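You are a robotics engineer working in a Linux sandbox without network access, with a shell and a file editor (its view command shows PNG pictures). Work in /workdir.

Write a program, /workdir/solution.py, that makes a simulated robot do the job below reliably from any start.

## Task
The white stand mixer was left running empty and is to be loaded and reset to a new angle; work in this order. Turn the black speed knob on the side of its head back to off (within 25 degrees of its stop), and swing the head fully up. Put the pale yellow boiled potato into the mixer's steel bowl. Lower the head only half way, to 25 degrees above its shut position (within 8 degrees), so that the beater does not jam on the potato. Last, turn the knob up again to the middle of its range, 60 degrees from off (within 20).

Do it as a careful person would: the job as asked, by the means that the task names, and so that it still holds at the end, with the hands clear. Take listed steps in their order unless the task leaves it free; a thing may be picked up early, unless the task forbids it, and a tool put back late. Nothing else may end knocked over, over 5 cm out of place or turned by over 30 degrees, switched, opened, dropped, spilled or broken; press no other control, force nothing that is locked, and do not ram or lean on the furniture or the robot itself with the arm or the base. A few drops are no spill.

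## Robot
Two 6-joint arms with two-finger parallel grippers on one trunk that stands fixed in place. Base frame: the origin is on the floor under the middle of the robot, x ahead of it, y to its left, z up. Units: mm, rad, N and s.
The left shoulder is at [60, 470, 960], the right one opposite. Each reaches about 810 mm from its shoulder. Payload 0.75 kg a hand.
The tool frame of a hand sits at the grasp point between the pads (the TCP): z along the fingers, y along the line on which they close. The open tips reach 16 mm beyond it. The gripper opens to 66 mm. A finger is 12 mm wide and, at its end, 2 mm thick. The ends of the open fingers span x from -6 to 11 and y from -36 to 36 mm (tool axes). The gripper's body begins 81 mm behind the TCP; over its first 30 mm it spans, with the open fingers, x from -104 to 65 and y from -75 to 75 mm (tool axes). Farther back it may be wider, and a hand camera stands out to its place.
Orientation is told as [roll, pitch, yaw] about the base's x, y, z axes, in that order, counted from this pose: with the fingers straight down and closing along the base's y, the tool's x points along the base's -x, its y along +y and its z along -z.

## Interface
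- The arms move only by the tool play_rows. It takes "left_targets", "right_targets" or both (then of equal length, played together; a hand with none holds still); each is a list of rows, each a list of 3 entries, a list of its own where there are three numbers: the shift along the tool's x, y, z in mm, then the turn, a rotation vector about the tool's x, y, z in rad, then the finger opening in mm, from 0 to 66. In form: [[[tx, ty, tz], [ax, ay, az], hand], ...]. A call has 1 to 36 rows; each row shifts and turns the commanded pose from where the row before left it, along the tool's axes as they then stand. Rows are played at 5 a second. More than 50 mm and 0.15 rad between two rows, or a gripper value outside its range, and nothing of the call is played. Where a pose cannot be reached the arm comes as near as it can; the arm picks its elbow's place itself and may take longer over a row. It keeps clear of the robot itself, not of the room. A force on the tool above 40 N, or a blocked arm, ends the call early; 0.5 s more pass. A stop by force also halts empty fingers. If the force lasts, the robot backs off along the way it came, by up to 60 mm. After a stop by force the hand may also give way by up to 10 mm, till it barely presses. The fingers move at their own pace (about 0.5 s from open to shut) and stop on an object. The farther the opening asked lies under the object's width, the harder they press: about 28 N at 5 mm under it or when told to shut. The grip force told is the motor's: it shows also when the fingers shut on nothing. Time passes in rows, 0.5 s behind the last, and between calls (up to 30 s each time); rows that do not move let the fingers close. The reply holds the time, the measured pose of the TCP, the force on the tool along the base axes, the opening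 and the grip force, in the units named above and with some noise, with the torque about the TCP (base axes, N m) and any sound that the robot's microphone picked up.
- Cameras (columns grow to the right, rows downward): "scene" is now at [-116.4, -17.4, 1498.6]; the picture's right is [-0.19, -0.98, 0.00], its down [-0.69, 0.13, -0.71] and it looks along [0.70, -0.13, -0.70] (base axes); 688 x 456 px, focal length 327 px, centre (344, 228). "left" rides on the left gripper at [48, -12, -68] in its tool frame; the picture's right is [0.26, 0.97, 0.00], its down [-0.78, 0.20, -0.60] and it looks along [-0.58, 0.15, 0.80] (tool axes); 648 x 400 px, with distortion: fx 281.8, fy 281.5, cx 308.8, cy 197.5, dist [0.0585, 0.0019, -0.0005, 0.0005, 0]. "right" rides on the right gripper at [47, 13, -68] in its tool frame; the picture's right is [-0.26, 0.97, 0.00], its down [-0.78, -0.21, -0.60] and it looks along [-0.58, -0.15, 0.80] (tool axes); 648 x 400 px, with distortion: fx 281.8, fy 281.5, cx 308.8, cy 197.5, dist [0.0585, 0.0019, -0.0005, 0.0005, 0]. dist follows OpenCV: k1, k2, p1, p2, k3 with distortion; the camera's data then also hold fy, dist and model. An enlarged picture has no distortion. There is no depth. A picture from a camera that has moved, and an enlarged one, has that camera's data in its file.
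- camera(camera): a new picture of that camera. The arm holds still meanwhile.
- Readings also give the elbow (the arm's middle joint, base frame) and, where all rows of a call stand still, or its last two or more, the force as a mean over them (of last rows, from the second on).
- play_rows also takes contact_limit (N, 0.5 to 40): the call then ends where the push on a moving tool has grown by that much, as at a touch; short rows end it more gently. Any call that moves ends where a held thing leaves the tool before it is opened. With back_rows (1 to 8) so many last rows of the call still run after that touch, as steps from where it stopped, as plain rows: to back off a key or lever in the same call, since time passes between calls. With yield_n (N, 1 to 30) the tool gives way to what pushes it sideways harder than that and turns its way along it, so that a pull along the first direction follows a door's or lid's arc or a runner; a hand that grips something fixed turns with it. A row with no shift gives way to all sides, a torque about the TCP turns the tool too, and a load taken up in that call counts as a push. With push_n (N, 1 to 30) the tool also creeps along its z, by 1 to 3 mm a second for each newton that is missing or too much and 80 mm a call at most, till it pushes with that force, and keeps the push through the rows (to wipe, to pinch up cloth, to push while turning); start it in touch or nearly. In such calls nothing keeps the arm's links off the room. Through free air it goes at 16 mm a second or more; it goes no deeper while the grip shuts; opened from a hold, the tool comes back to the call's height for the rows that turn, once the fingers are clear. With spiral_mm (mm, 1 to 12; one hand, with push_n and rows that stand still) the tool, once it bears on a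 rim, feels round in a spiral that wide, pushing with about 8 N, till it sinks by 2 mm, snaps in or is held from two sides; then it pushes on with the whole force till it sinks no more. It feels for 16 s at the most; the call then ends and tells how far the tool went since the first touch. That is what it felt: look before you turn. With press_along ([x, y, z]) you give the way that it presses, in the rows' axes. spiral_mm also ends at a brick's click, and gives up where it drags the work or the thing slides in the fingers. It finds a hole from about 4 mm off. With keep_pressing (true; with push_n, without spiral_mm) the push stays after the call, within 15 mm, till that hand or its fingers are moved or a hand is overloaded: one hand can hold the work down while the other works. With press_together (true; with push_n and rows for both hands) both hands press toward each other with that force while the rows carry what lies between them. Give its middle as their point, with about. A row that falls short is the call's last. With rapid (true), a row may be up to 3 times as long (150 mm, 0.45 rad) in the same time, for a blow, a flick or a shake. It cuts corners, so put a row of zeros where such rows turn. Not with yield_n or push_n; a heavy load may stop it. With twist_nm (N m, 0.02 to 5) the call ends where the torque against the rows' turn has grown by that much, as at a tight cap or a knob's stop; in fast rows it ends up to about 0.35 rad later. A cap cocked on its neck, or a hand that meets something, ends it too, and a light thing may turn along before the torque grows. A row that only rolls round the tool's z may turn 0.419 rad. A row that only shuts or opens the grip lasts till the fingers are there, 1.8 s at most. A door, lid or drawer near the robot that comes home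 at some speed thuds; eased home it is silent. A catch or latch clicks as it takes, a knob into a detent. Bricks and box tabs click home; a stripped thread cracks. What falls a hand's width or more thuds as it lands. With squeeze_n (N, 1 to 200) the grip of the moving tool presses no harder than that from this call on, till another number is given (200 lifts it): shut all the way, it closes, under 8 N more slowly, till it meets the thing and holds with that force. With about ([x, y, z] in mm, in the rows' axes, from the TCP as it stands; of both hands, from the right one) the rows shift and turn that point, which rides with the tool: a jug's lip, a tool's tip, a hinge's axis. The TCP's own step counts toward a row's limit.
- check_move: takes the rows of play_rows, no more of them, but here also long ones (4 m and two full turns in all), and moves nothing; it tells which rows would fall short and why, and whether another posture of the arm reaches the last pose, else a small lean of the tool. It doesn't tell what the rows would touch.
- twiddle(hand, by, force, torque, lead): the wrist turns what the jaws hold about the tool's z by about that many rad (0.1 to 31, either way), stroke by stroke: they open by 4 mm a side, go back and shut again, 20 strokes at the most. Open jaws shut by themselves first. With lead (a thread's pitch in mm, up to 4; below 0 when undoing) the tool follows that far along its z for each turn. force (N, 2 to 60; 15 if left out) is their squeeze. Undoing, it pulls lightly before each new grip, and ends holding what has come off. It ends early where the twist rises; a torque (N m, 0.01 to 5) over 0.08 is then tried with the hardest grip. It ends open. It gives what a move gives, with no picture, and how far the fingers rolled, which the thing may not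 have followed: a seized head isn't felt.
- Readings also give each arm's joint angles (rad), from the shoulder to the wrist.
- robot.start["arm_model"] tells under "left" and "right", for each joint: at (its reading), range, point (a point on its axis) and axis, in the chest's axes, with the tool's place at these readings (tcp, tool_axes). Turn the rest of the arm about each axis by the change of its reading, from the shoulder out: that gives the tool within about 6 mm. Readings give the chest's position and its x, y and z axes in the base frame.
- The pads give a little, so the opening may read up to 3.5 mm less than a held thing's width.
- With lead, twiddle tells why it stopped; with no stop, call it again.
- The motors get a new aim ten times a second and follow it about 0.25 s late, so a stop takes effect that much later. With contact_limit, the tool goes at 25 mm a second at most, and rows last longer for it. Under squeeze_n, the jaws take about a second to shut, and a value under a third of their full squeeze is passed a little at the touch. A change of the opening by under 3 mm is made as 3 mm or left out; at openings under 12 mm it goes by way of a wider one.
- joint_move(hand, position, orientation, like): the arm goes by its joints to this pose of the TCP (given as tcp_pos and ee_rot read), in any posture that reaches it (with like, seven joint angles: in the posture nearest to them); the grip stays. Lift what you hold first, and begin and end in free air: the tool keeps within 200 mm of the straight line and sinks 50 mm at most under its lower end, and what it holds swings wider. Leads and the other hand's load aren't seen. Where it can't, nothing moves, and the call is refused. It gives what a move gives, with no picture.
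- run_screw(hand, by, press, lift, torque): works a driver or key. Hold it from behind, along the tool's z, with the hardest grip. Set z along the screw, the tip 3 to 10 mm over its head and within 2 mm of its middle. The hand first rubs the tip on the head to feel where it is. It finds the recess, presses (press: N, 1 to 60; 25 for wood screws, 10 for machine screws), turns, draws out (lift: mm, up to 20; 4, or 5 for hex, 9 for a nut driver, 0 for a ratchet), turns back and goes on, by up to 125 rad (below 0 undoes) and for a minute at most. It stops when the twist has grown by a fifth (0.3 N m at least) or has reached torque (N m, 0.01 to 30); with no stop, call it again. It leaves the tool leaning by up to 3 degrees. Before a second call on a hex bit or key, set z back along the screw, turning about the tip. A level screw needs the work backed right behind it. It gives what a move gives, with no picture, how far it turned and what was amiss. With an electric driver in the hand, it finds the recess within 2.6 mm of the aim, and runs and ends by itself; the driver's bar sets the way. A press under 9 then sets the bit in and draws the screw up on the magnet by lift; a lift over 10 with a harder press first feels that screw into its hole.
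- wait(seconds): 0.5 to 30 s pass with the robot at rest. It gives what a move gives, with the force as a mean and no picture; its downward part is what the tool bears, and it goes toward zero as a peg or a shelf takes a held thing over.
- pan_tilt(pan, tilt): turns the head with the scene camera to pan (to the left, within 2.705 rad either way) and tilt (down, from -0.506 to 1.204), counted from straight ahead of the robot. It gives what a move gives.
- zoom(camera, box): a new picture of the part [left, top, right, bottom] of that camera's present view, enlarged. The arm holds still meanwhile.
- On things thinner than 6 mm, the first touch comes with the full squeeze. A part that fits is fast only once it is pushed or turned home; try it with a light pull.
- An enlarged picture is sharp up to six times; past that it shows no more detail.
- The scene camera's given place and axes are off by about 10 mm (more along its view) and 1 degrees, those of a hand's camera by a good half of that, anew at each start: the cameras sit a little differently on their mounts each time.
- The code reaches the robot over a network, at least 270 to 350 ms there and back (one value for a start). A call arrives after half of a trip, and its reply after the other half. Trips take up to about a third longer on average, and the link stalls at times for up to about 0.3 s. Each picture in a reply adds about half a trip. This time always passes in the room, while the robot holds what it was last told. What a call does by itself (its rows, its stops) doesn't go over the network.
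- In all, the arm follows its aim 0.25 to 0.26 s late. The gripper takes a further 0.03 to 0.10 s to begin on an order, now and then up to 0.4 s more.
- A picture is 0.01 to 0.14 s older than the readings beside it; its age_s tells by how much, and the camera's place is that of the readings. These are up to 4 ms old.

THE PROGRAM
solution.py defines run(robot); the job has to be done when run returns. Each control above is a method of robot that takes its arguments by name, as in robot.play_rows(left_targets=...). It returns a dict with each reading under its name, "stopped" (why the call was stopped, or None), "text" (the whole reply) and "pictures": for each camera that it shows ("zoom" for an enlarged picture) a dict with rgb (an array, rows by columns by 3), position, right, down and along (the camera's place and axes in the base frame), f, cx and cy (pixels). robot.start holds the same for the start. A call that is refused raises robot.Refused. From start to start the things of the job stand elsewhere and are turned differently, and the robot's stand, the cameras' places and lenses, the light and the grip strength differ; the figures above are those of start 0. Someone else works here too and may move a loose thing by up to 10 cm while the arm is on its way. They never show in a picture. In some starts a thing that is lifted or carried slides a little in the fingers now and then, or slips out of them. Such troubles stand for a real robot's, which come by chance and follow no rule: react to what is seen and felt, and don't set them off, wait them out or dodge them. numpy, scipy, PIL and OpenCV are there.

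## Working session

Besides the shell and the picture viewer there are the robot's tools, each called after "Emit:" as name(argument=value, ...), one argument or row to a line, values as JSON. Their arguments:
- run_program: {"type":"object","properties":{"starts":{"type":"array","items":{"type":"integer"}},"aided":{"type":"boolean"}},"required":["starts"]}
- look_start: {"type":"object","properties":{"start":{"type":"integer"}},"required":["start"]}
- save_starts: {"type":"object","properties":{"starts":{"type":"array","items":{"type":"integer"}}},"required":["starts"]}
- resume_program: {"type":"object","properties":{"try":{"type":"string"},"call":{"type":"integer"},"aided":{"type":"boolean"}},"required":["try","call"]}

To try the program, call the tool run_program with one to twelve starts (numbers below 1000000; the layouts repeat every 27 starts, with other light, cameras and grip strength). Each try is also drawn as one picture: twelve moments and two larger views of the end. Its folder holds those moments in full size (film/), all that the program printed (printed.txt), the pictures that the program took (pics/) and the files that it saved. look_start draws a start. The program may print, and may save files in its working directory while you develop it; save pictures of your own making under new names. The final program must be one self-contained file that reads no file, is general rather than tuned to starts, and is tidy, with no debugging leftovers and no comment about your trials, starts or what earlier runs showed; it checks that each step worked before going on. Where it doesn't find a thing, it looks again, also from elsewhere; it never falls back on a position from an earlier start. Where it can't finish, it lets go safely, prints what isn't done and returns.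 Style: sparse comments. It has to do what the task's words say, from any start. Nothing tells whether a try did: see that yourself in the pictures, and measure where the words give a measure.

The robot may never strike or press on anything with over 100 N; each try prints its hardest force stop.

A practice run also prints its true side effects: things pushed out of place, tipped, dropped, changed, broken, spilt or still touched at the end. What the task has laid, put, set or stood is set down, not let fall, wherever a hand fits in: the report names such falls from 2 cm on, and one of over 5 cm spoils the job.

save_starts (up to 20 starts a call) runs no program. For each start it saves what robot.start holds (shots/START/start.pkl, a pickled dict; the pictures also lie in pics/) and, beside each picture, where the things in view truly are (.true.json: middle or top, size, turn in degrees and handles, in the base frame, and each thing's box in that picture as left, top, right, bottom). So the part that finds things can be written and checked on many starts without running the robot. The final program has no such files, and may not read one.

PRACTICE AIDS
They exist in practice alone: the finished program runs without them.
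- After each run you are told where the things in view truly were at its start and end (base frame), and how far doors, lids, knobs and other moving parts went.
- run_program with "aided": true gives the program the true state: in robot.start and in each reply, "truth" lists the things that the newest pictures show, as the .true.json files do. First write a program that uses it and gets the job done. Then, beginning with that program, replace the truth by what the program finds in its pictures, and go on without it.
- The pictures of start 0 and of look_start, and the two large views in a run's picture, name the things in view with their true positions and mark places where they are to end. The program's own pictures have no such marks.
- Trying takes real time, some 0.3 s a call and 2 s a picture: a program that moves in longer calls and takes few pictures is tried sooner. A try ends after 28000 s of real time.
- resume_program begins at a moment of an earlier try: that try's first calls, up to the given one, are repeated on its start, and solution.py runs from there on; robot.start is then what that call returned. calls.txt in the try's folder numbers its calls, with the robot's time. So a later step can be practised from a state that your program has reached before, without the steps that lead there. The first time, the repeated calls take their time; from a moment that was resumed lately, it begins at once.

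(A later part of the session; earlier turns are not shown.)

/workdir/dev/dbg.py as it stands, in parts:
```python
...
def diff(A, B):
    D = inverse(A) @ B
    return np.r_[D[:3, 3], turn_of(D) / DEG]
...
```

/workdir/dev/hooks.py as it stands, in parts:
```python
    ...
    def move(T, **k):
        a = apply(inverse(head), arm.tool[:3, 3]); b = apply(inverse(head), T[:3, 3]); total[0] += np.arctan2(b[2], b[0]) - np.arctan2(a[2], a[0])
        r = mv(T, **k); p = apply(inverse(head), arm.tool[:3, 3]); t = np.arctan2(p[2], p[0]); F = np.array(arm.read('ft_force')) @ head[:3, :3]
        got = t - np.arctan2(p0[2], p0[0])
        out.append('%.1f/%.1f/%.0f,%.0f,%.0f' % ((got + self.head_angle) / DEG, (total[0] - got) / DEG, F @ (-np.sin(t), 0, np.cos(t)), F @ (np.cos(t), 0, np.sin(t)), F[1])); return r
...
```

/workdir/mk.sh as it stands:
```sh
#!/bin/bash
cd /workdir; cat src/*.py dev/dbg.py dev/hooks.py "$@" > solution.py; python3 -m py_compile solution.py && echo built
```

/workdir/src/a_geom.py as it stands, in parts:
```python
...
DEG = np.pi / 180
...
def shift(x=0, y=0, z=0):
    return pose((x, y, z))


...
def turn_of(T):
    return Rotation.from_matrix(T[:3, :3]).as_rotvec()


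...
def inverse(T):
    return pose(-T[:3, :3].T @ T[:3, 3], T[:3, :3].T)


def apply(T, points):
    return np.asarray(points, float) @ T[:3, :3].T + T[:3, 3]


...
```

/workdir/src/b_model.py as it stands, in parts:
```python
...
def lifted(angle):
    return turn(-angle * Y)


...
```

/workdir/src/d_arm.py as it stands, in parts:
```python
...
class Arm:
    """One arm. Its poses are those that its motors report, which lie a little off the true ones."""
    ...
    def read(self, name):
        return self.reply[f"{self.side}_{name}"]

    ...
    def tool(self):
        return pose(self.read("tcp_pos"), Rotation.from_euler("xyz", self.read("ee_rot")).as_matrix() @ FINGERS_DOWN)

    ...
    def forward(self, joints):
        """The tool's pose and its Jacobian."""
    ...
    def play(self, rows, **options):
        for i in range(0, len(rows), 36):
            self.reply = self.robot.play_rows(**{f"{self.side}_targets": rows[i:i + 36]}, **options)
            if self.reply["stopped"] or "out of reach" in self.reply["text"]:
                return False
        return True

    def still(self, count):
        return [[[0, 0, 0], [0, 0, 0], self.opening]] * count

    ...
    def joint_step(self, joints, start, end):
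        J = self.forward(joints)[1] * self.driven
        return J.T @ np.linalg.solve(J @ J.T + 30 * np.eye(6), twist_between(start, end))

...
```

```bash
cd /workdir; for s in 0 1 3; do grep ' swing [-0-9]' runs/016_start$s/full.txt | head -2; done; for s in 5 10 17; do echo $s; grep -E ' swing [-0-9]|head sup' runs/016_start$s/full.txt | cut -c1-300; done; grep -A1 lift runs/005_start2/printed.txt | cut -c1-60 | paste - - | head -12
```

```text
 swing 0.5/6.5/-23,1,9 0.5/13.5/1,1,-3
 swing -0.4/6.5/-24,1,7 -0.4/13.5/1,2,-2
 swing 0.3/6.7/-24,2,6 0.4/13.6/-1,3,-9
 swing 1.4/6.6/-25,5,-2 1.5/13.5/-1,3,-11
 swing 0.4/6.6/-24,3,5 0.8/13.2/-1,-4,7
 swing -0.0/6.5/-21,2,7 0.5/13.0/0,0,3
5
 swing 2.4/4.6/-22,-3,18 10.9/3.1/-17,-7,17 19.1/1.9/-17,-10,14 26.8/1.2/-16,-15,13 34.5/0.5/-15,-21,16 43.0/-1.0/4,3,-4
 #5 head sup 0.84 angle 43.7 [2.2 1.4 0.8 0.  0.  1.1]
 swing 45.9/1.0/-11,-10,23 48.5/0.4/-9,-9,22 50.3/0.1/-11,-13,27 50.5/1.4/0,4,2
 #8 head sup 0.86 angle 50.6 [-2.3 -1.4 -0.9  0.   0.   0.4]
 swing 43.4/0.2/8,10,-26 35.8/0.8/7,5,-13 29.8/1.3/8,5,-16 26.9/1.8/8,7,-16 24.8/2.4/8,5,-18 23.4/2.6/8,4,-18
 #26 head sup 0.67 angle 21.6 [-5.2 -1.6 -3.3  0.   0.  -1.8]
10
 swing 1.7/5.3/-20,-3,9 9.8/4.2/-17,-2,-1 17.3/3.7/-17,-2,-7 25.0/3.0/-16,-5,-5 32.6/2.4/-14,-9,-5 40.2/1.8/-12,-9,-6 47.0/-0.1/-7,-9,-14 48.0/0.4/-13,-27,10 48.0/1.9/-19,-31,17 47.9/3.5/3,6,-7
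 #5 head sup 0.83 angle 49.1 [1.  1.2 0.4 0.  0.  0.4]
 swing 43.5/-1.5/7,2,0 36.5/-1.5/6,0,4 30.2/-0.9/7,0,0 26.6/0.1/7,1,-0 24.0/1.2/7,1,-1 22.6/2.0/5,3,-2
 #23 head sup 0.65 angle 22.2 [-4.4 -1.8 -2.9  0.   0.  -0.9]
17
 swing 2.9/4.1/-19,-2,14 10.9/3.1/-18,-2,1 18.7/2.3/-16,-6,-2 26.6/1.4/-15,-8,1 34.0/1.0/-14,-9,2 42.2/-0.2/-11,-13,6 48.6/-2.7/-8,-21,30 50.7/-3.3/3,2,-2
 #5 head sup 0.83 angle 50.0 [-1.  -0.5 -1.   0.   0.   0.4]
 swing 45.2/-2.2/3,1,-14 38.0/-2.0/6,4,-2 31.3/-1.8/8,1,3 28.0/-1.6/7,3,1 26.2/-1.4/6,2,1 24.2/-0.9/7,2,-1 24.2/-0.4/-2,-7,11
 #23 head sup 0.71 angle 25.4 [-0.7  0.5 -0.4  0.   0.  -0.5]
lift 5 t 49.2 F [-11.2, -7.1, -10.2] T [0.09, -0.59, -0.1] g	[  5.38 -23.63  -0.7    1.6    0.15  -1.85]
lift 10 t 50.9 F [-17.6, -7.0, -20.1] T [-0.07, -0.52, -0.1]	[  8.17 -46.9   -1.63   3.67   0.11  -3.29]
lift 15 t 52.5 F [-16.3, -3.9, -14.4] T [0.03, -0.35, -0.27]	[ 10.44 -37.28  -2.34   3.06   0.43  -1.81]
lift 20 t 54.2 F [-18.3, -7.6, -11.6] T [0.04, -0.21, 0.05] 	[ 12.46 -33.81  -2.97   2.75   0.75  -1.61]
lift 25 t 55.9 F [-22.5, -4.9, -9.3] T [0.02, -0.26, -0.15] 	[ 15.   -29.8   -2.94   2.44   1.14  -1.4 ]
lift 30 t 57.8 F [-19.3, 0.4, -5.7] T [-0.07, -0.19, -0.25] 	[ 16.93 -27.27  -3.83   2.47   1.31  -1.1 ]
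lift 35 t 59.4 F [-20.4, -1.8, -3.8] T [-0.03, -0.16, -0.12]	[ 18.25 -25.33  -4.27   2.39   1.35  -0.94]
lift 40 t 61.0 F [-16.9, 3.6, -1.5] T [-0.22, -0.05, -0.22] 	[ 19.74 -24.66  -5.22   2.41   1.92  -0.8 ]
lift 45 t 62.7 F [-13.7, 1.0, -4.5] T [0.22, -0.42, 0.3] gap	[ 20.4  -20.55  -5.93   1.89   2.34  -0.57]
lift 50 t 64.3 F [-10.1, 0.3, -3.1] T [0.22, -0.35, 0.16] ga	[ 20.52 -12.47  -6.34   1.1    2.77  -0.15]
lift 55 t 66.0 F [-29.7, -2.9, -14.4] T [0.13, -0.6, 0.17] g	[ 23.2  -31.45  -6.52   3.51   2.31  -0.76]
```

```bash
cd /workdir; sed -n 18,28p runs/016_start0/calls.txt; grep -n 'grip right' runs/016_start0/full.txt | head -3; cat > dev/e9.py <<'E'
def MAIN(robot):
    now = robot.start; robot.start = pickle.load(open('/workdir/shots/0/start.pkl', 'rb'))
    R = Arm(robot, 'right'); R.reply = now; R.opening = 0
    T0, q0 = R.tool, R.joints; C = T0
    for i in range(14):
        d = 7 * T0[2, :3]; ok = R.play([[d.tolist(), [0, 0, 0], 0]] + R.still(2)); C = shift(z=7) @ C
        J = R.forward(R.joints)[1]; F = np.array(R.read('ft_force')); Tq = np.array(R.read('wrist_torque'))
        tau = J[:3].T @ F / 1000 + J[3:].T @ Tq / 200
        print(7 * i + 7, ok, 'moved', R.tool[:3, 3] - T0[:3, 3], 'F', F, 'tau', tau, 'err', 100 * R.joint_step(R.joints, R.tool, C))
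        if not ok: break
E
./mk.sh dev/e9.py
```

```text
18 37.2 s camera
19 39.8 s play_rows
20 40.1 s camera
21 41.8 s play_rows
22 44.5 s play_rows
23 46.3 s play_rows
24 48.7 s play_rows
25 50.9 s play_rows
26 52.8 s play_rows
27 55.0 s play_rows
28 57.0 s play_rows
5: grip right 30.1 27.8 t 18.7
12: grip right 10.8 28.1 t 46.3
19: grip right 10.8 27.4 t 78.4
built
```

Emit:
resume_program(
  try="016_start0",
  call=23,
)

```text
start 0: the program ran to its end; ended at 67 s after 14 calls; force stops 0; side effects: cake mixer head is still touched; picture: runs/017_start0/film.png
truly, at the start (base frame, mm): stand mixer speed dial middle [574.0, -196.0, 1048.0], turned to 60.0 degrees (shut 0.0, open 120.0); stand mixer head middle [574.0, -92.0, 1046.0], turned to -0.0 degrees (shut 0.0, open 50.0); boiled potato middle [687.0, 229.0, 781.0], turned -178.0 degrees; mixer bowl middle [503.0, -48.0, 876.0], turned -135.0 degrees
truly, at the end (base frame, mm): stand mixer speed dial middle [581.0, -203.0, 1056.0], turned to 0.0 degrees (shut 0.0, open 120.0); stand mixer head middle [582.0, -99.0, 1066.0], turned to 9.9 degrees (shut 0.0, open 50.0); boiled potato middle [687.0, 229.0, 781.0], turned -178.0 degrees; mixer bowl middle [504.0, -47.0, 876.0], turned -135.0 degrees; stand mixer beater middle [507.0, -24.0, 928.0], turned to 9865.1 degrees (shut 0.0, open 180.0); stand mixer middle [566.0, -84.0, 872.0], turned -135.0 degrees; green lime middle [750.0, 113.0, 786.0], turned 135.0 degrees
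truly, parts that move: stand mixer speed dial turns from 0 (shut) to 120 (open) degrees: 60 at the start, -0 to 60.2 on the way, 0 at the end; stand mixer head turns from 0 (shut) to 50 (open) degrees: -0 at the start, -0 to 9.9 on the way, 9.9 at the end; stand mixer beater turns from 0 (shut) to 180 (open) degrees: 5782.2 at the start, 5782.2 to 9865.1 on the way, 9865.1 at the end
7 True moved [-0.1  0.   0. ] F [ -6.9 -13.3  -2. ] tau [-1.9 -0.4  0.   2.5  1.1 -1.9  0. ] err [-0.1 -1.2  0.  -0.4  0.4  0.8 -1.2]
14 True moved [0.  0.2 0. ] F [-7.7 -7.5 -5.4] tau [ 0.7  1.9  0.   3.1  1.  -0.7  0. ] err [-0.2 -2.3  0.  -0.5  0.1  1.2 -1.3]
21 True moved [0.  0.4 0.1] F [ -9.7 -10.8  -9.2] tau [ 0.4  3.8  0.   5.   1.7 -0.7  0.1] err [-0.2 -3.2  0.  -0.8 -0.2  1.2 -1.4]
28 True moved [0.  0.8 0.2] F [-11.4 -12.7 -11.2] tau [ 0.5  4.9  0.   6.2  2.1 -0.7 -0. ] err [-0.4 -4.2  0.  -0.8 -1.1  1.2 -1.3]
35 True moved [0.  0.9 0.4] F [-10.9 -10.3 -13.9] tau [ 1.1  6.6  0.   6.9  2.2 -0.  -0. ] err [-0.4 -5.   0.  -1.3 -1.1  1.1 -1.7]
42 True moved [0.1 1.1 0.7] F [-13.  -14.5 -18.1] tau [ 0.7  8.6  0.   9.1  3.  -0.1  0.1] err [-0.4 -5.8  0.  -1.5 -1.8  1.  -2.3]
49 True moved [1.2 1.5 3.9] F [-13.  -14.1 -19.1] tau [ 0.6  8.9  0.   9.2  3.2 -0.2  0.2] err [-0.3 -6.4  0.  -1.3 -2.2  0.9 -3.1]
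56 True moved [1.5 1.7 6.1] F [-13.1 -11.1 -20.7] tau [1.7 9.9 0.  9.3 3.2 0.3 0.4] err [-0.3 -7.   0.  -1.4 -2.7  0.7 -3.9]
63 True moved [ 2.8  2.1 10.7] F [-11.2 -10.2 -21.8] tau [ 1.1 10.6  0.   9.4  3.5  0.3  0.5] err [-0.1 -7.4  0.  -1.3 -2.6  0.5 -4.9]
70 True moved [ 4.5  0.6 21.1] F [-10.7 -13.1 -21.8] tau [-0.2 10.2  0.   9.6  3.7 -0.2  0.5] err [ 0.2 -6.9  0.  -1.3 -2.8  1.  -4.8]
77 True moved [ 6.5 -1.1 30.5] F [ -8. -10. -20.] tau [-0.5  9.4  0.   8.4  3.3 -0.2  0.5] err [ 0.6 -6.5  0.  -1.5 -2.2  1.3 -5.3]
84 True moved [ 8.2 -1.8 37.9] F [ -8.1 -11.5 -20. ] tau [-0.9  9.   0.   8.4  3.2 -0.5  0.5] err [ 0.9 -6.5  0.  -1.4 -2.   1.5 -5.3]
91 True moved [10.  -2.5 44.4] F [ -6.6 -10.7 -20.5] tau [-1.4  9.5  0.   8.5  3.3 -0.5  0.5] err [ 1.2 -6.5  0.  -1.3 -2.5  1.4 -4.9]
98 True moved [11.4 -3.1 50.1] F [ -5.6 -10.8 -20.8] tau [-2.1  9.6  0.   8.6  3.4 -0.7  0.5] err [ 1.5 -6.6  0.  -1.5 -2.5  1.3 -5. ]
```

```bash
cd /workdir; cat > dev/e9.py <<'E'
def MAIN(robot):
    now = robot.start; robot.start = pickle.load(open('/workdir/shots/0/start.pkl', 'rb'))
    R = Arm(robot, 'right'); R.reply = now; R.opening = 0
    head = [r for r in pickle.load(open('/workdir/runs/016_start0/rec.pkl', 'rb')) if r[0] == 'locate'][4][-1][0]
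    T0, q0 = R.tool, R.joints; C = T0
    for i in range(12):
        N = head @ lifted(1.6 * DEG) @ inverse(head) @ C; D = inverse(C) @ N; C = N
        ok = R.play([[D[:3, 3].tolist(), turn_of(D).tolist(), 0]] + R.still(1))
        J = R.forward(R.joints)[1]; F = np.array(R.read('ft_force')); Tq = np.array(R.read('wrist_torque'))
        tau = J[:3].T @ F / 1000 + J[3:].T @ Tq / 200
        print(round(1.6 * i + 1.6, 1), ok, 'moved', R.tool[:3, 3] - T0[:3, 3], 'F', F, 'tau', tau, 'err', 100 * R.joint_step(R.joints, R.tool, C))
        if not ok: break
E
./mk.sh dev/e9.py
```

```text
built
```

Emit:
resume_program(
  try="016_start0",
  call=23,
)

```text
start 0: the program ran to its end; ended at 61 s after 11 calls; force stops 0; side effects: cake mixer head is still touched; picture: runs/018_start0/film.png
truly, at the start (base frame, mm): stand mixer speed dial middle [574.0, -196.0, 1048.0], turned to 60.0 degrees (shut 0.0, open 120.0); stand mixer head middle [574.0, -92.0, 1046.0], turned to -0.0 degrees (shut 0.0, open 50.0); boiled potato middle [687.0, 229.0, 781.0], turned -178.0 degrees; mixer bowl middle [503.0, -48.0, 876.0], turned -135.0 degrees
truly, at the end (base frame, mm): stand mixer speed dial middle [575.0, -197.0, 1049.0], turned to 0.0 degrees (shut 0.0, open 120.0); stand mixer head middle [574.0, -93.0, 1048.0], turned to 1.1 degrees (shut 0.0, open 50.0); boiled potato middle [687.0, 229.0, 781.0], turned -178.0 degrees; mixer bowl middle [503.0, -48.0, 876.0], turned -135.0 degrees; stand mixer beater middle [515.0, -34.0, 895.0], turned to 9865.1 degrees (shut 0.0, open 180.0); stand mixer middle [566.0, -85.0, 872.0], turned -135.0 degrees; green lime middle [750.0, 113.0, 786.0], turned 135.0 degrees
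truly, parts that move: stand mixer speed dial turns from 0 (shut) to 120 (open) degrees: 60 at the start, 0 to 60 on the way, 0 at the end; stand mixer head turns from 0 (shut) to 50 (open) degrees: -0 at the start, -0 to 1.1 on the way, 1.1 at the end; stand mixer beater turns from 0 (shut) to 180 (open) degrees: 9865.1 at the start, 9865.1 to 9865.1 on the way, 9865.1 at the end
1.6 True moved [ 0.   0.  -0.1] F [-5.8 -5.1 -3.2] tau [ 0.6  1.   0.   1.9  0.5 -0.7 -0. ] err [-0.4 -2.   0.  -0.2  1.5  1.9 -0.7]
3.2 True moved [ 0.2  0.2 -0.1] F [-4.3  0.7 -6.2] tau [ 2.1  3.3  0.   2.3  0.3  0.5 -0.1] err [-0.6 -2.8  0.  -0.5  0.8  0.8 -1.1]
4.8 True moved [0.3 0.1 0. ] F [-7.5 -4.5 -9.6] tau [ 1.7  4.7  0.   4.4  1.2  0.3 -0. ] err [-1.  -4.   0.  -0.7  0.5  0.8 -0.9]
6.4 True moved [0.6 0.5 0.1] F [-10.5  -4.5 -13.6] tau [ 3.2  7.   0.   6.2  1.6  0.9 -0. ] err [-1.4 -5.1  0.  -0.6 -0.3  0.4 -0.9]
8.0 True moved [0.7 0.4 0.3] F [ -9.4  -3.  -15.6] tau [ 3.3  8.4  0.   6.8  1.8  1.3 -0.1] err [-1.9 -6.3  0.  -0.6 -0.9  0.5 -0.2]
9.6 True moved [1.2 0.1 1.5] F [-12.6  -4.2 -18. ] tau [ 4.3  9.6  0.   8.2  2.2  1.5 -0.1] err [-2.3 -7.3  0.  -0.6 -1.4  0.4 -0.5]
11.2 True moved [1.6 0.  3.5] F [-13.4  -3.2 -20.8] tau [ 5.1 11.4  0.   9.4  2.6  2.  -0.1] err [-2.6 -7.9  0.  -0.8 -1.8 -0.2 -0.3]
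12.8 True moved [2.1 0.1 3.7] F [-12.4   1.2 -23.3] tau [ 6.3 13.3  0.   9.8  2.6  2.8 -0.1] err [-3.1 -9.2  0.  -0.8 -1.6 -0.1 -0.8]
14.4 True moved [4.5 0.6 4.5] F [-11.7   5.2 -25.7] tau [ 7.5 15.2  0.  10.4  2.8  3.6 -0.2] err [ -3.4 -10.9   0.    0.1  -2.    0.1   0.2]
16.0 True moved [6.6 0.9 5. ] F [ -7.8  15.4 -26.7] tau [ 9.5 16.8  0.   9.1  2.3  4.9 -0.1] err [ -3.7 -12.5   0.    0.7  -2.    0.3   0.6]
  !! right t 60.5 stopped in row 2 (right hand): the arm was blocked; the commanded pose is now the measured one [] F [-1.6 -1.4 -1.3] q [1.13, 0.48, 0.0, 1.5, 1.41, -0.83, 0.5] time: 60.5|left_tcp_pos: [300.0,
17.6 False moved [9.9 0.5 3.9] F [-1.6 -1.4 -1.3] tau [ 0.6  0.1  0.   0.3 -0.1  0.1  0.1] err [ -3.6 -14.    0.    1.   -1.7  -0.6  -3.1]
```

```bash
cd /workdir; grep 'grip right' runs/016_start17/full.txt | sed -n 2p; sed -n 21,26p runs/016_start17/calls.txt; cat > dev/e9.py <<'E'
def MAIN(robot):
    now = robot.start; robot.start = pickle.load(open('/workdir/shots/17/start.pkl', 'rb'))
    R = Arm(robot, 'right'); R.reply = now; R.opening = 0
    head = [r for r in pickle.load(open('/workdir/runs/016_start17/rec.pkl', 'rb')) if r[0] == 'locate'][4][-1][0]
    p0 = apply(inverse(head), R.tool[:3, 3]); T0 = R.tool
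    for step in (7, 7, 7, 7, 7, 7, 4, 2, 2, 2, 2, 2):
        ok = R.move(head @ lifted(step * DEG) @ inverse(head) @ R.tool, stride=7, yield_n=4)
        p = apply(inverse(head), R.tool[:3, 3]); t = np.arctan2(p[2], p[0]); F = np.array(R.read('ft_force')) @ head[:3, :3]; a = t - np.arctan2(p0[2], p0[0])
        print(step, ok, 'at %.1f' % (a / DEG), 'F', np.array([F @ (-np.sin(t), 0, np.cos(t)), F @ (np.cos(t), 0, np.sin(t)), F[1]]), 'off', diff(head @ lifted(a) @ inverse(head) @ T0, R.tool), R.reply['time'])
        if not ok: break
    print(R.reply['text'][-300:].replace('\n', '|'))
E
./mk.sh dev/e9.py
```

```text
 grip right 10.6 30.8 t 49.1
21 44.5 s play_rows
22 47.2 s play_rows
23 49.1 s play_rows
24 51.5 s play_rows
25 53.8 s play_rows
26 56.1 s play_rows
built
```

Emit:
resume_program(
  try="016_start17",
  call=23,
)

```text
start 17: the program ran to its end; ended at 72 s after 11 calls; force stops 1, the hardest at 40 N; side effects: cake mixer head is still touched; picture: runs/019_start17/film.png
truly, at the start (base frame, mm): stand mixer speed dial middle [539.0, -232.0, 1048.0], turned to 60.0 degrees (shut 0.0, open 120.0); stand mixer head middle [538.0, -128.0, 1046.0], turned to -0.0 degrees (shut 0.0, open 50.0); boiled potato middle [554.0, 130.0, 781.0], turned -135.0 degrees; mixer bowl middle [468.0, -84.0, 876.0], turned -135.0 degrees
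truly, at the end (base frame, mm): stand mixer speed dial middle [582.0, -275.0, 1066.0], turned to 0.0 degrees (shut 0.0, open 120.0); stand mixer head middle [599.0, -188.0, 1122.0], turned to 50.0 degrees (shut 0.0, open 50.0); boiled potato middle [554.0, 130.0, 781.0], turned -135.0 degrees; mixer bowl middle [468.0, -84.0, 876.0], turned -135.0 degrees; stand mixer beater middle [478.0, -68.0, 1084.0], turned to 10426.7 degrees (shut 0.0, open 180.0); stand mixer middle [530.0, -120.0, 872.0], turned -135.0 degrees
truly, parts that move: stand mixer speed dial turns from 0 (shut) to 120 (open) degrees: 60 at the start, 0 to 60.1 on the way, 0 at the end; stand mixer head turns from 0 (shut) to 50 (open) degrees: -0 at the start, -0 to 50 on the way, 50 at the end; stand mixer beater turns from 0 (shut) to 180 (open) degrees: 5976.6 at the start, 5976.6 to 10426.7 on the way, 10426.7 at the end
7 True at 4.3 F [-18.6  -2.4   8.7] off [0.9 0.1 1.  2.3 0.1 2.5] 51.7
7 True at 11.7 F [-15.6  -2.7  -1.6] off [3.  0.9 0.6 1.6 0.3 2.4] 53.9
7 True at 18.6 F [-14.   -6.5   0.3] off [4.5 1.4 0.4 1.5 0.8 2.6] 56.2
7 True at 25.3 F [-14.9  -4.2  -3.9] off [ 6.2  2.  -0.2  1.6  1.1  3.1] 58.5
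7 True at 32.2 F [-13.9  -5.2  -4.2] off [ 7.6  2.6 -1.2  1.8  1.3  3.5] 60.8
7 True at 39.4 F [-11.3  -6.7  -5.3] off [ 9.2  3.4 -2.2  1.5  1.4  3.4] 63.1
4 True at 43.9 F [-11.8  -8.8  -3.4] off [10.2  3.9 -3.5  0.8  1.3  3.5] 65.1
2 True at 46.1 F [-10.9 -12.1  11.5] off [10.3  4.  -4.1  0.7  1.5  3.2] 66.8
2 True at 49.0 F [ -8.  -12.3   8.8] off [10.7  4.3 -5.1  0.   1.5  2.7] 68.3
2 True at 51.0 F [-12.  -16.1  15.5] off [11.   4.5 -5.5  0.   0.9  2.2] 69.8
  !! right t 71.4 stopped in row 3 (right hand): the force on the tool passed its limit at 40 N (the readings are from after the stop); the commanded pose is now the measured one [] F [-2.4 -1.8 -0.5] q [0.74, 
2 False at 51.1 F [-0.7 -0.1  3. ] off [10.5  4.2 -4.4  1.9  0.6  3.9] 71.4
axes: [[1.0, 0.0, 0.0002], [0.0, 1.0, 0.0002], [-0.0002, -0.0002, 1.0]]|head pan, tilt: [-0.309, 0.67]|stops so far: 1, the hardest at 40 N|stopped in row 3 (right hand): the force on the tool passed its limit
```

```bash
cd /workdir && ls && cat mk.sh && wc -l src/*.py dev/*.py && cat src/a_geom.py src/b_model.py
```

```text
__pycache__
dev
mk.sh
pics
runs
shots
solution.py
src
start0
tmp
#!/bin/bash
cd /workdir; cat src/*.py dev/dbg.py dev/hooks.py "$@" > solution.py; python3 -m py_compile solution.py && echo built
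   144 src/a_geom.py
    75 src/b_model.py
   203 src/c_view.py
    51 src/c_wpotato.py
   167 src/d_arm.py
   292 src/e_job.py
    43 dev/ba0.py
    37 dev/ba1.py
    38 dev/ba2.py
    60 dev/ba3.py
    34 dev/ba4.py
    65 dev/base.py
    33 dev/col.py
    87 dev/col2.py
    33 dev/dbg.py
    24 dev/e1.py
    38 dev/e2.py
    53 dev/e3.py
    15 dev/e4.py
    23 dev/e5.py
    44 dev/e6.py
    21 dev/e7.py
    28 dev/e8.py
    11 dev/e9.py
    76 dev/edge.py
    80 dev/hooks.py
    15 dev/ik1.py
    23 dev/kin.py
     3 dev/load.py
    11 dev/mont.py
    82 dev/neb.py
    11 dev/neb1.py
     4 dev/neb2.py
    13 dev/neb3.py
     9 dev/neb4.py
    12 dev/neb5.py
     9 dev/neb6.py
    11 dev/neb7.py
    21 dev/opt1.py
    17 dev/opt2.py
    19 dev/opt3.py
    18 dev/p1.py
    35 dev/plan1.py
     6 dev/q1.py
     4 dev/q2.py
    23 dev/r1.py
    25 dev/r2.py
     9 dev/t1.py
    14 dev/t2.py
    10 dev/t3.py
    12 dev/t4.py
     9 dev/t5.py
    10 dev/t6.py
    13 dev/t7.py
    13 dev/t8.py
  2236 total
"""Switch the stand mixer off, raise its head, load the potato, half lower the head, switch it on.

Things are located by fitting their outlines to pictures. The head camera finds them; before
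each touch the hand's own camera, calibrated on its fingertips, measures them again.
Units are mm and rad; poses are 4 x 4 matrices.
"""
import copy
import warnings

import cv2
import numpy as np
from scipy.optimize import least_squares
from scipy.spatial import ConvexHull
from scipy.spatial.transform import Rotation

DEG = np.pi / 180
X, Y, Z = np.eye(3)
FINGERS_DOWN = np.diag([-1.0, 1.0, -1.0])
OPEN = 66.0


class Trouble(Exception):
    """A step could not be done."""


# ---------------------------------------------------------------- geometry

def unit(v):
    v = np.asarray(v, float)
    return v / np.linalg.norm(v, axis=-1, keepdims=True)


def pose(position=(0, 0, 0), axes=np.eye(3)):
    T = np.eye(4)
    T[:3, :3], T[:3, 3] = axes, position
    return T


def shift(x=0, y=0, z=0):
    return pose((x, y, z))


def turn(vector):
    return pose(axes=cv2.Rodrigues(np.asarray(vector, float))[0])


def turn_of(T):
    return Rotation.from_matrix(T[:3, :3]).as_rotvec()


def aim(position, z, x):
    z = unit(z)
    x = unit(x - z * np.dot(x, z))
    return pose(position, np.column_stack([x, np.cross(z, x), z]))


def inverse(T):
    return pose(-T[:3, :3].T @ T[:3, 3], T[:3, :3].T)


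def apply(T, points):
    return np.asarray(points, float) @ T[:3, :3].T + T[:3, 3]


def nudge(T, step, about):
    """T moved by step[:3] and turned by step[3:] about a point, all in the outer frame."""
    return pose(about + step[:3]) @ turn(step[3:]) @ pose(-about) @ T


def side_of(axis):
    return X if abs(axis[0]) < 0.8 * np.linalg.norm(axis) else Y


def ring(centre, axis, radius, count=24):
    t = np.arange(count) * 2 * np.pi / count
    return apply(aim(centre, axis, side_of(axis)), radius * np.column_stack([np.cos(t), np.sin(t), 0 * t]))


def box(xs, ys, zs):
    return np.array([(x, y, z) for x in xs for y in ys for z in zs], float)


def slab(back, front, half_width, chamfer, z):
    corners = ((back, half_width - chamfer), (back + chamfer, half_width),
               (front - chamfer, half_width), (front, half_width - chamfer))
    return np.array([(x, s * y, z) for s in (1, -1) for x, y in corners], float)


class Solid:
    """A convex part. tone: -1 darker than its surroundings, 0 either, None has no outline to match."""

    def __init__(self, name, tone, *points):
        self.name, self.tone, self.points = name, tone, np.vstack(points)
        hull = ConvexHull(self.points)
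        self.planes, self.faces, self.neighbours = hull.equations, hull.simplices, hull.neighbors

    def moved(self, T):
        twin = copy.copy(self)
        twin.points, twin.planes = apply(T, self.points), self.planes @ inverse(T)
        return twin

    def distance(self, points):
        return (points @ self.planes[:, :3].T + self.planes[:, 3]).max(-1)

    def crosses(self, starts, ways):
        num = -(starts @ self.planes[:, :3].T + self.planes[:, 3])
        den = ways @ self.planes[:, :3].T
        t = num / np.where(np.abs(den) < 1e-9, 1e-9, den)
        return np.where(den < 0, t, 0).max(1).clip(0) < np.where(den >= 0, t, 1).min(1).clip(None, 1)

    def silhouette(self, eye, spacing):
        """Places along the outline as seen from eye, with their tangents and outward normals."""
        front = self.planes @ np.r_[eye, 1] > 0
        face, corner = np.nonzero(front[:, None] & ~front[self.neighbours])
        start, end = (self.points[self.faces[face, (corner + i) % 3]] for i in (1, 2))
        ends = np.r_[0, np.cumsum(np.linalg.norm(end - start, axis=1))]
        s = np.arange(spacing / 2, ends[-1], spacing)
        k = np.searchsorted(ends, s, "right") - 1
        tangent = unit(end[k] - start[k])
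        place = start[k] + (s - ends[k])[:, None] * tangent
        normal = unit(np.cross(tangent, eye - place))
        return place, tangent, normal * np.sign(((place - self.points.mean(0)) * normal).sum(1))[:, None]


def outline(parts, eye, spacing):
    """Visible outline points from eye, as rows of place, tangent, outward normal and tone."""
    screens = [part for part in parts if part.distance(eye) > 0]
    found = [np.zeros((0, 10))]
    for part in parts:
        if part.tone is None:
            continue
        place, tangent, normal = part.silhouette(eye, spacing)
        sight = eye - place
        keep = np.abs((tangent * unit(sight)).sum(1)) < 0.95
        beside = place + 0.3 * normal + 0.002 * sight
        for other in screens:
            if other is not part:
                keep &= ~other.crosses(beside, sight)
                if other.name == part.name:
                    keep &= ~other.crosses(beside, -sight)
        found.append(np.column_stack([place, tangent, normal, np.full(len(place), part.tone)])[keep])
    return np.vstack(found)


# ---------------------------------------------------------------- the things
# The mixer's frame has its origin on the hinge, x toward the nose, y toward the knob's side, z up.

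KNOB = np.array([50.0, 0.0, 56.0])
FIN_TOP = 84.0
HANDLE = np.array([302.0, 0.0, 56.0])
BOWL = np.array([206.0, 0.0, -41.0])
BOWL_FLOOR = np.array([206.0, 0.0, -164.0])
TABLE_Z = -232.0
HEAD_UP, HEAD_HALF = 50 * DEG, 25 * DEG
KNOB_MIDDLE = 60 * DEG
POTATO_RADII = np.array([25.0, 28.5, 21.5])
POTATO_SQUEEZE = 5.0
HOLD = np.array([3.0, 0.0, 6.0])


def lifted(angle):
    return turn(-angle * Y)


def knob_frame(angle):
    """In the head's frame; z is the pointer."""
    return pose(KNOB) @ turn(-angle * Y)


def tubes(name, tone, line, radius):
    line = np.asarray(line, float)
    return [Solid(name, tone, ring(a, b - a, radius, 12), ring(b, b - a, radius, 12)) for a, b in zip(line, line[1:])]


def head_solids():
    shell = Solid("shell", 0, slab(0, 271, 60, 11, -1), slab(-30, 273, 61, 11, 36),
                  slab(-33, 273, 61, 11, 81), slab(-29, 225, 57.5, 11, 116.5))
    bend = [(292 + 10 * np.sin(t), 24 + 10 * np.cos(t), 56) for t in np.linspace(0, np.pi / 2, 4)]
    half = np.array([(275, 34, 56)] + bend)
    handle = tubes("handle", -1, np.vstack([half, half[::-1] * (1, -1, 1)]), 5.3)
    dial = Solid("dial", 0, ring(KNOB + 61.8 * Y, Y, 34.3, 48), ring(KNOB + 62.3 * Y, Y, 34.3, 48))
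    knob = Solid("knob", -1, ring(KNOB + 62.3 * Y, Y, 15.3), ring(KNOB + 75.5 * Y, Y, 14.4))
    vents = [Solid(f"vent{i}", -1, box(6.3 + 14.1 * i + np.array([-3.4, 3.4]), (-40, 40), (116.6, 116.9)))
             for i in range(6)]
    hub = Solid("hub", -1, ring((206, 0, -1), Z, 44, 40), ring((206, 0, -25.4), Z, 44, 40))
    return [shell, dial, knob, hub] + handle + vents


HEAD = head_solids()
STAND = [Solid("rim", 0, ring(BOWL, Z, 99, 64), ring(BOWL - 0.5 * Z, Z, 99, 64)),
         Solid("bowl", 0, *(ring((206, 0, z), Z, r, 48) for r, z in
                            ((98.6, -41.6), (99, -70), (98, -100), (91.5, -130), (80, -158), (62, -177)))),
         Solid("column", 0, slab(-6, 89, 63, 10, -192), slab(-22, 77, 52, 10, -8))]
BASE = Solid("base", None, box((-30, 310), (-110, 110), (TABLE_Z, -192)))


def mixer_parts(head_angle):
    return [solid.moved(lifted(head_angle)) for solid in HEAD] + STAND


def potato_solid(margin):
    return Solid("potato", None, *(ring(z * Z, Z, np.sqrt(1 - z * z), 16) * (POTATO_RADII.max() + margin)
                                   for z in np.linspace(-0.98, 0.98, 9)))


def finger_solids(gap):
    return [Solid("finger", None, box((-3, 11), (s * (gap / 2 - 2), s * (gap / 2 + 3)), (18,)),
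                  box((-22, 24), (s * (gap / 2 - 2), s * (gap / 2 + 34)), (-48,))) for s in (1, -1)]


def fingertip_outline():
    corners = np.array([(-10.9, 35.5, -14), (-1.2, 33, 15.7), (9.3, 33, 15.7), (15.1, 46.4, -14)])
    rows = []
    for line in (corners, corners * (1, -1, 1)):
        for a, b, count in zip(line, line[1:], (24, 10, 24)):
            rows += [np.r_[a + t * (b - a), unit(b - a), Z, 0] for t in np.linspace(0.08, 0.92, count)]
    return np.array(rows)
```

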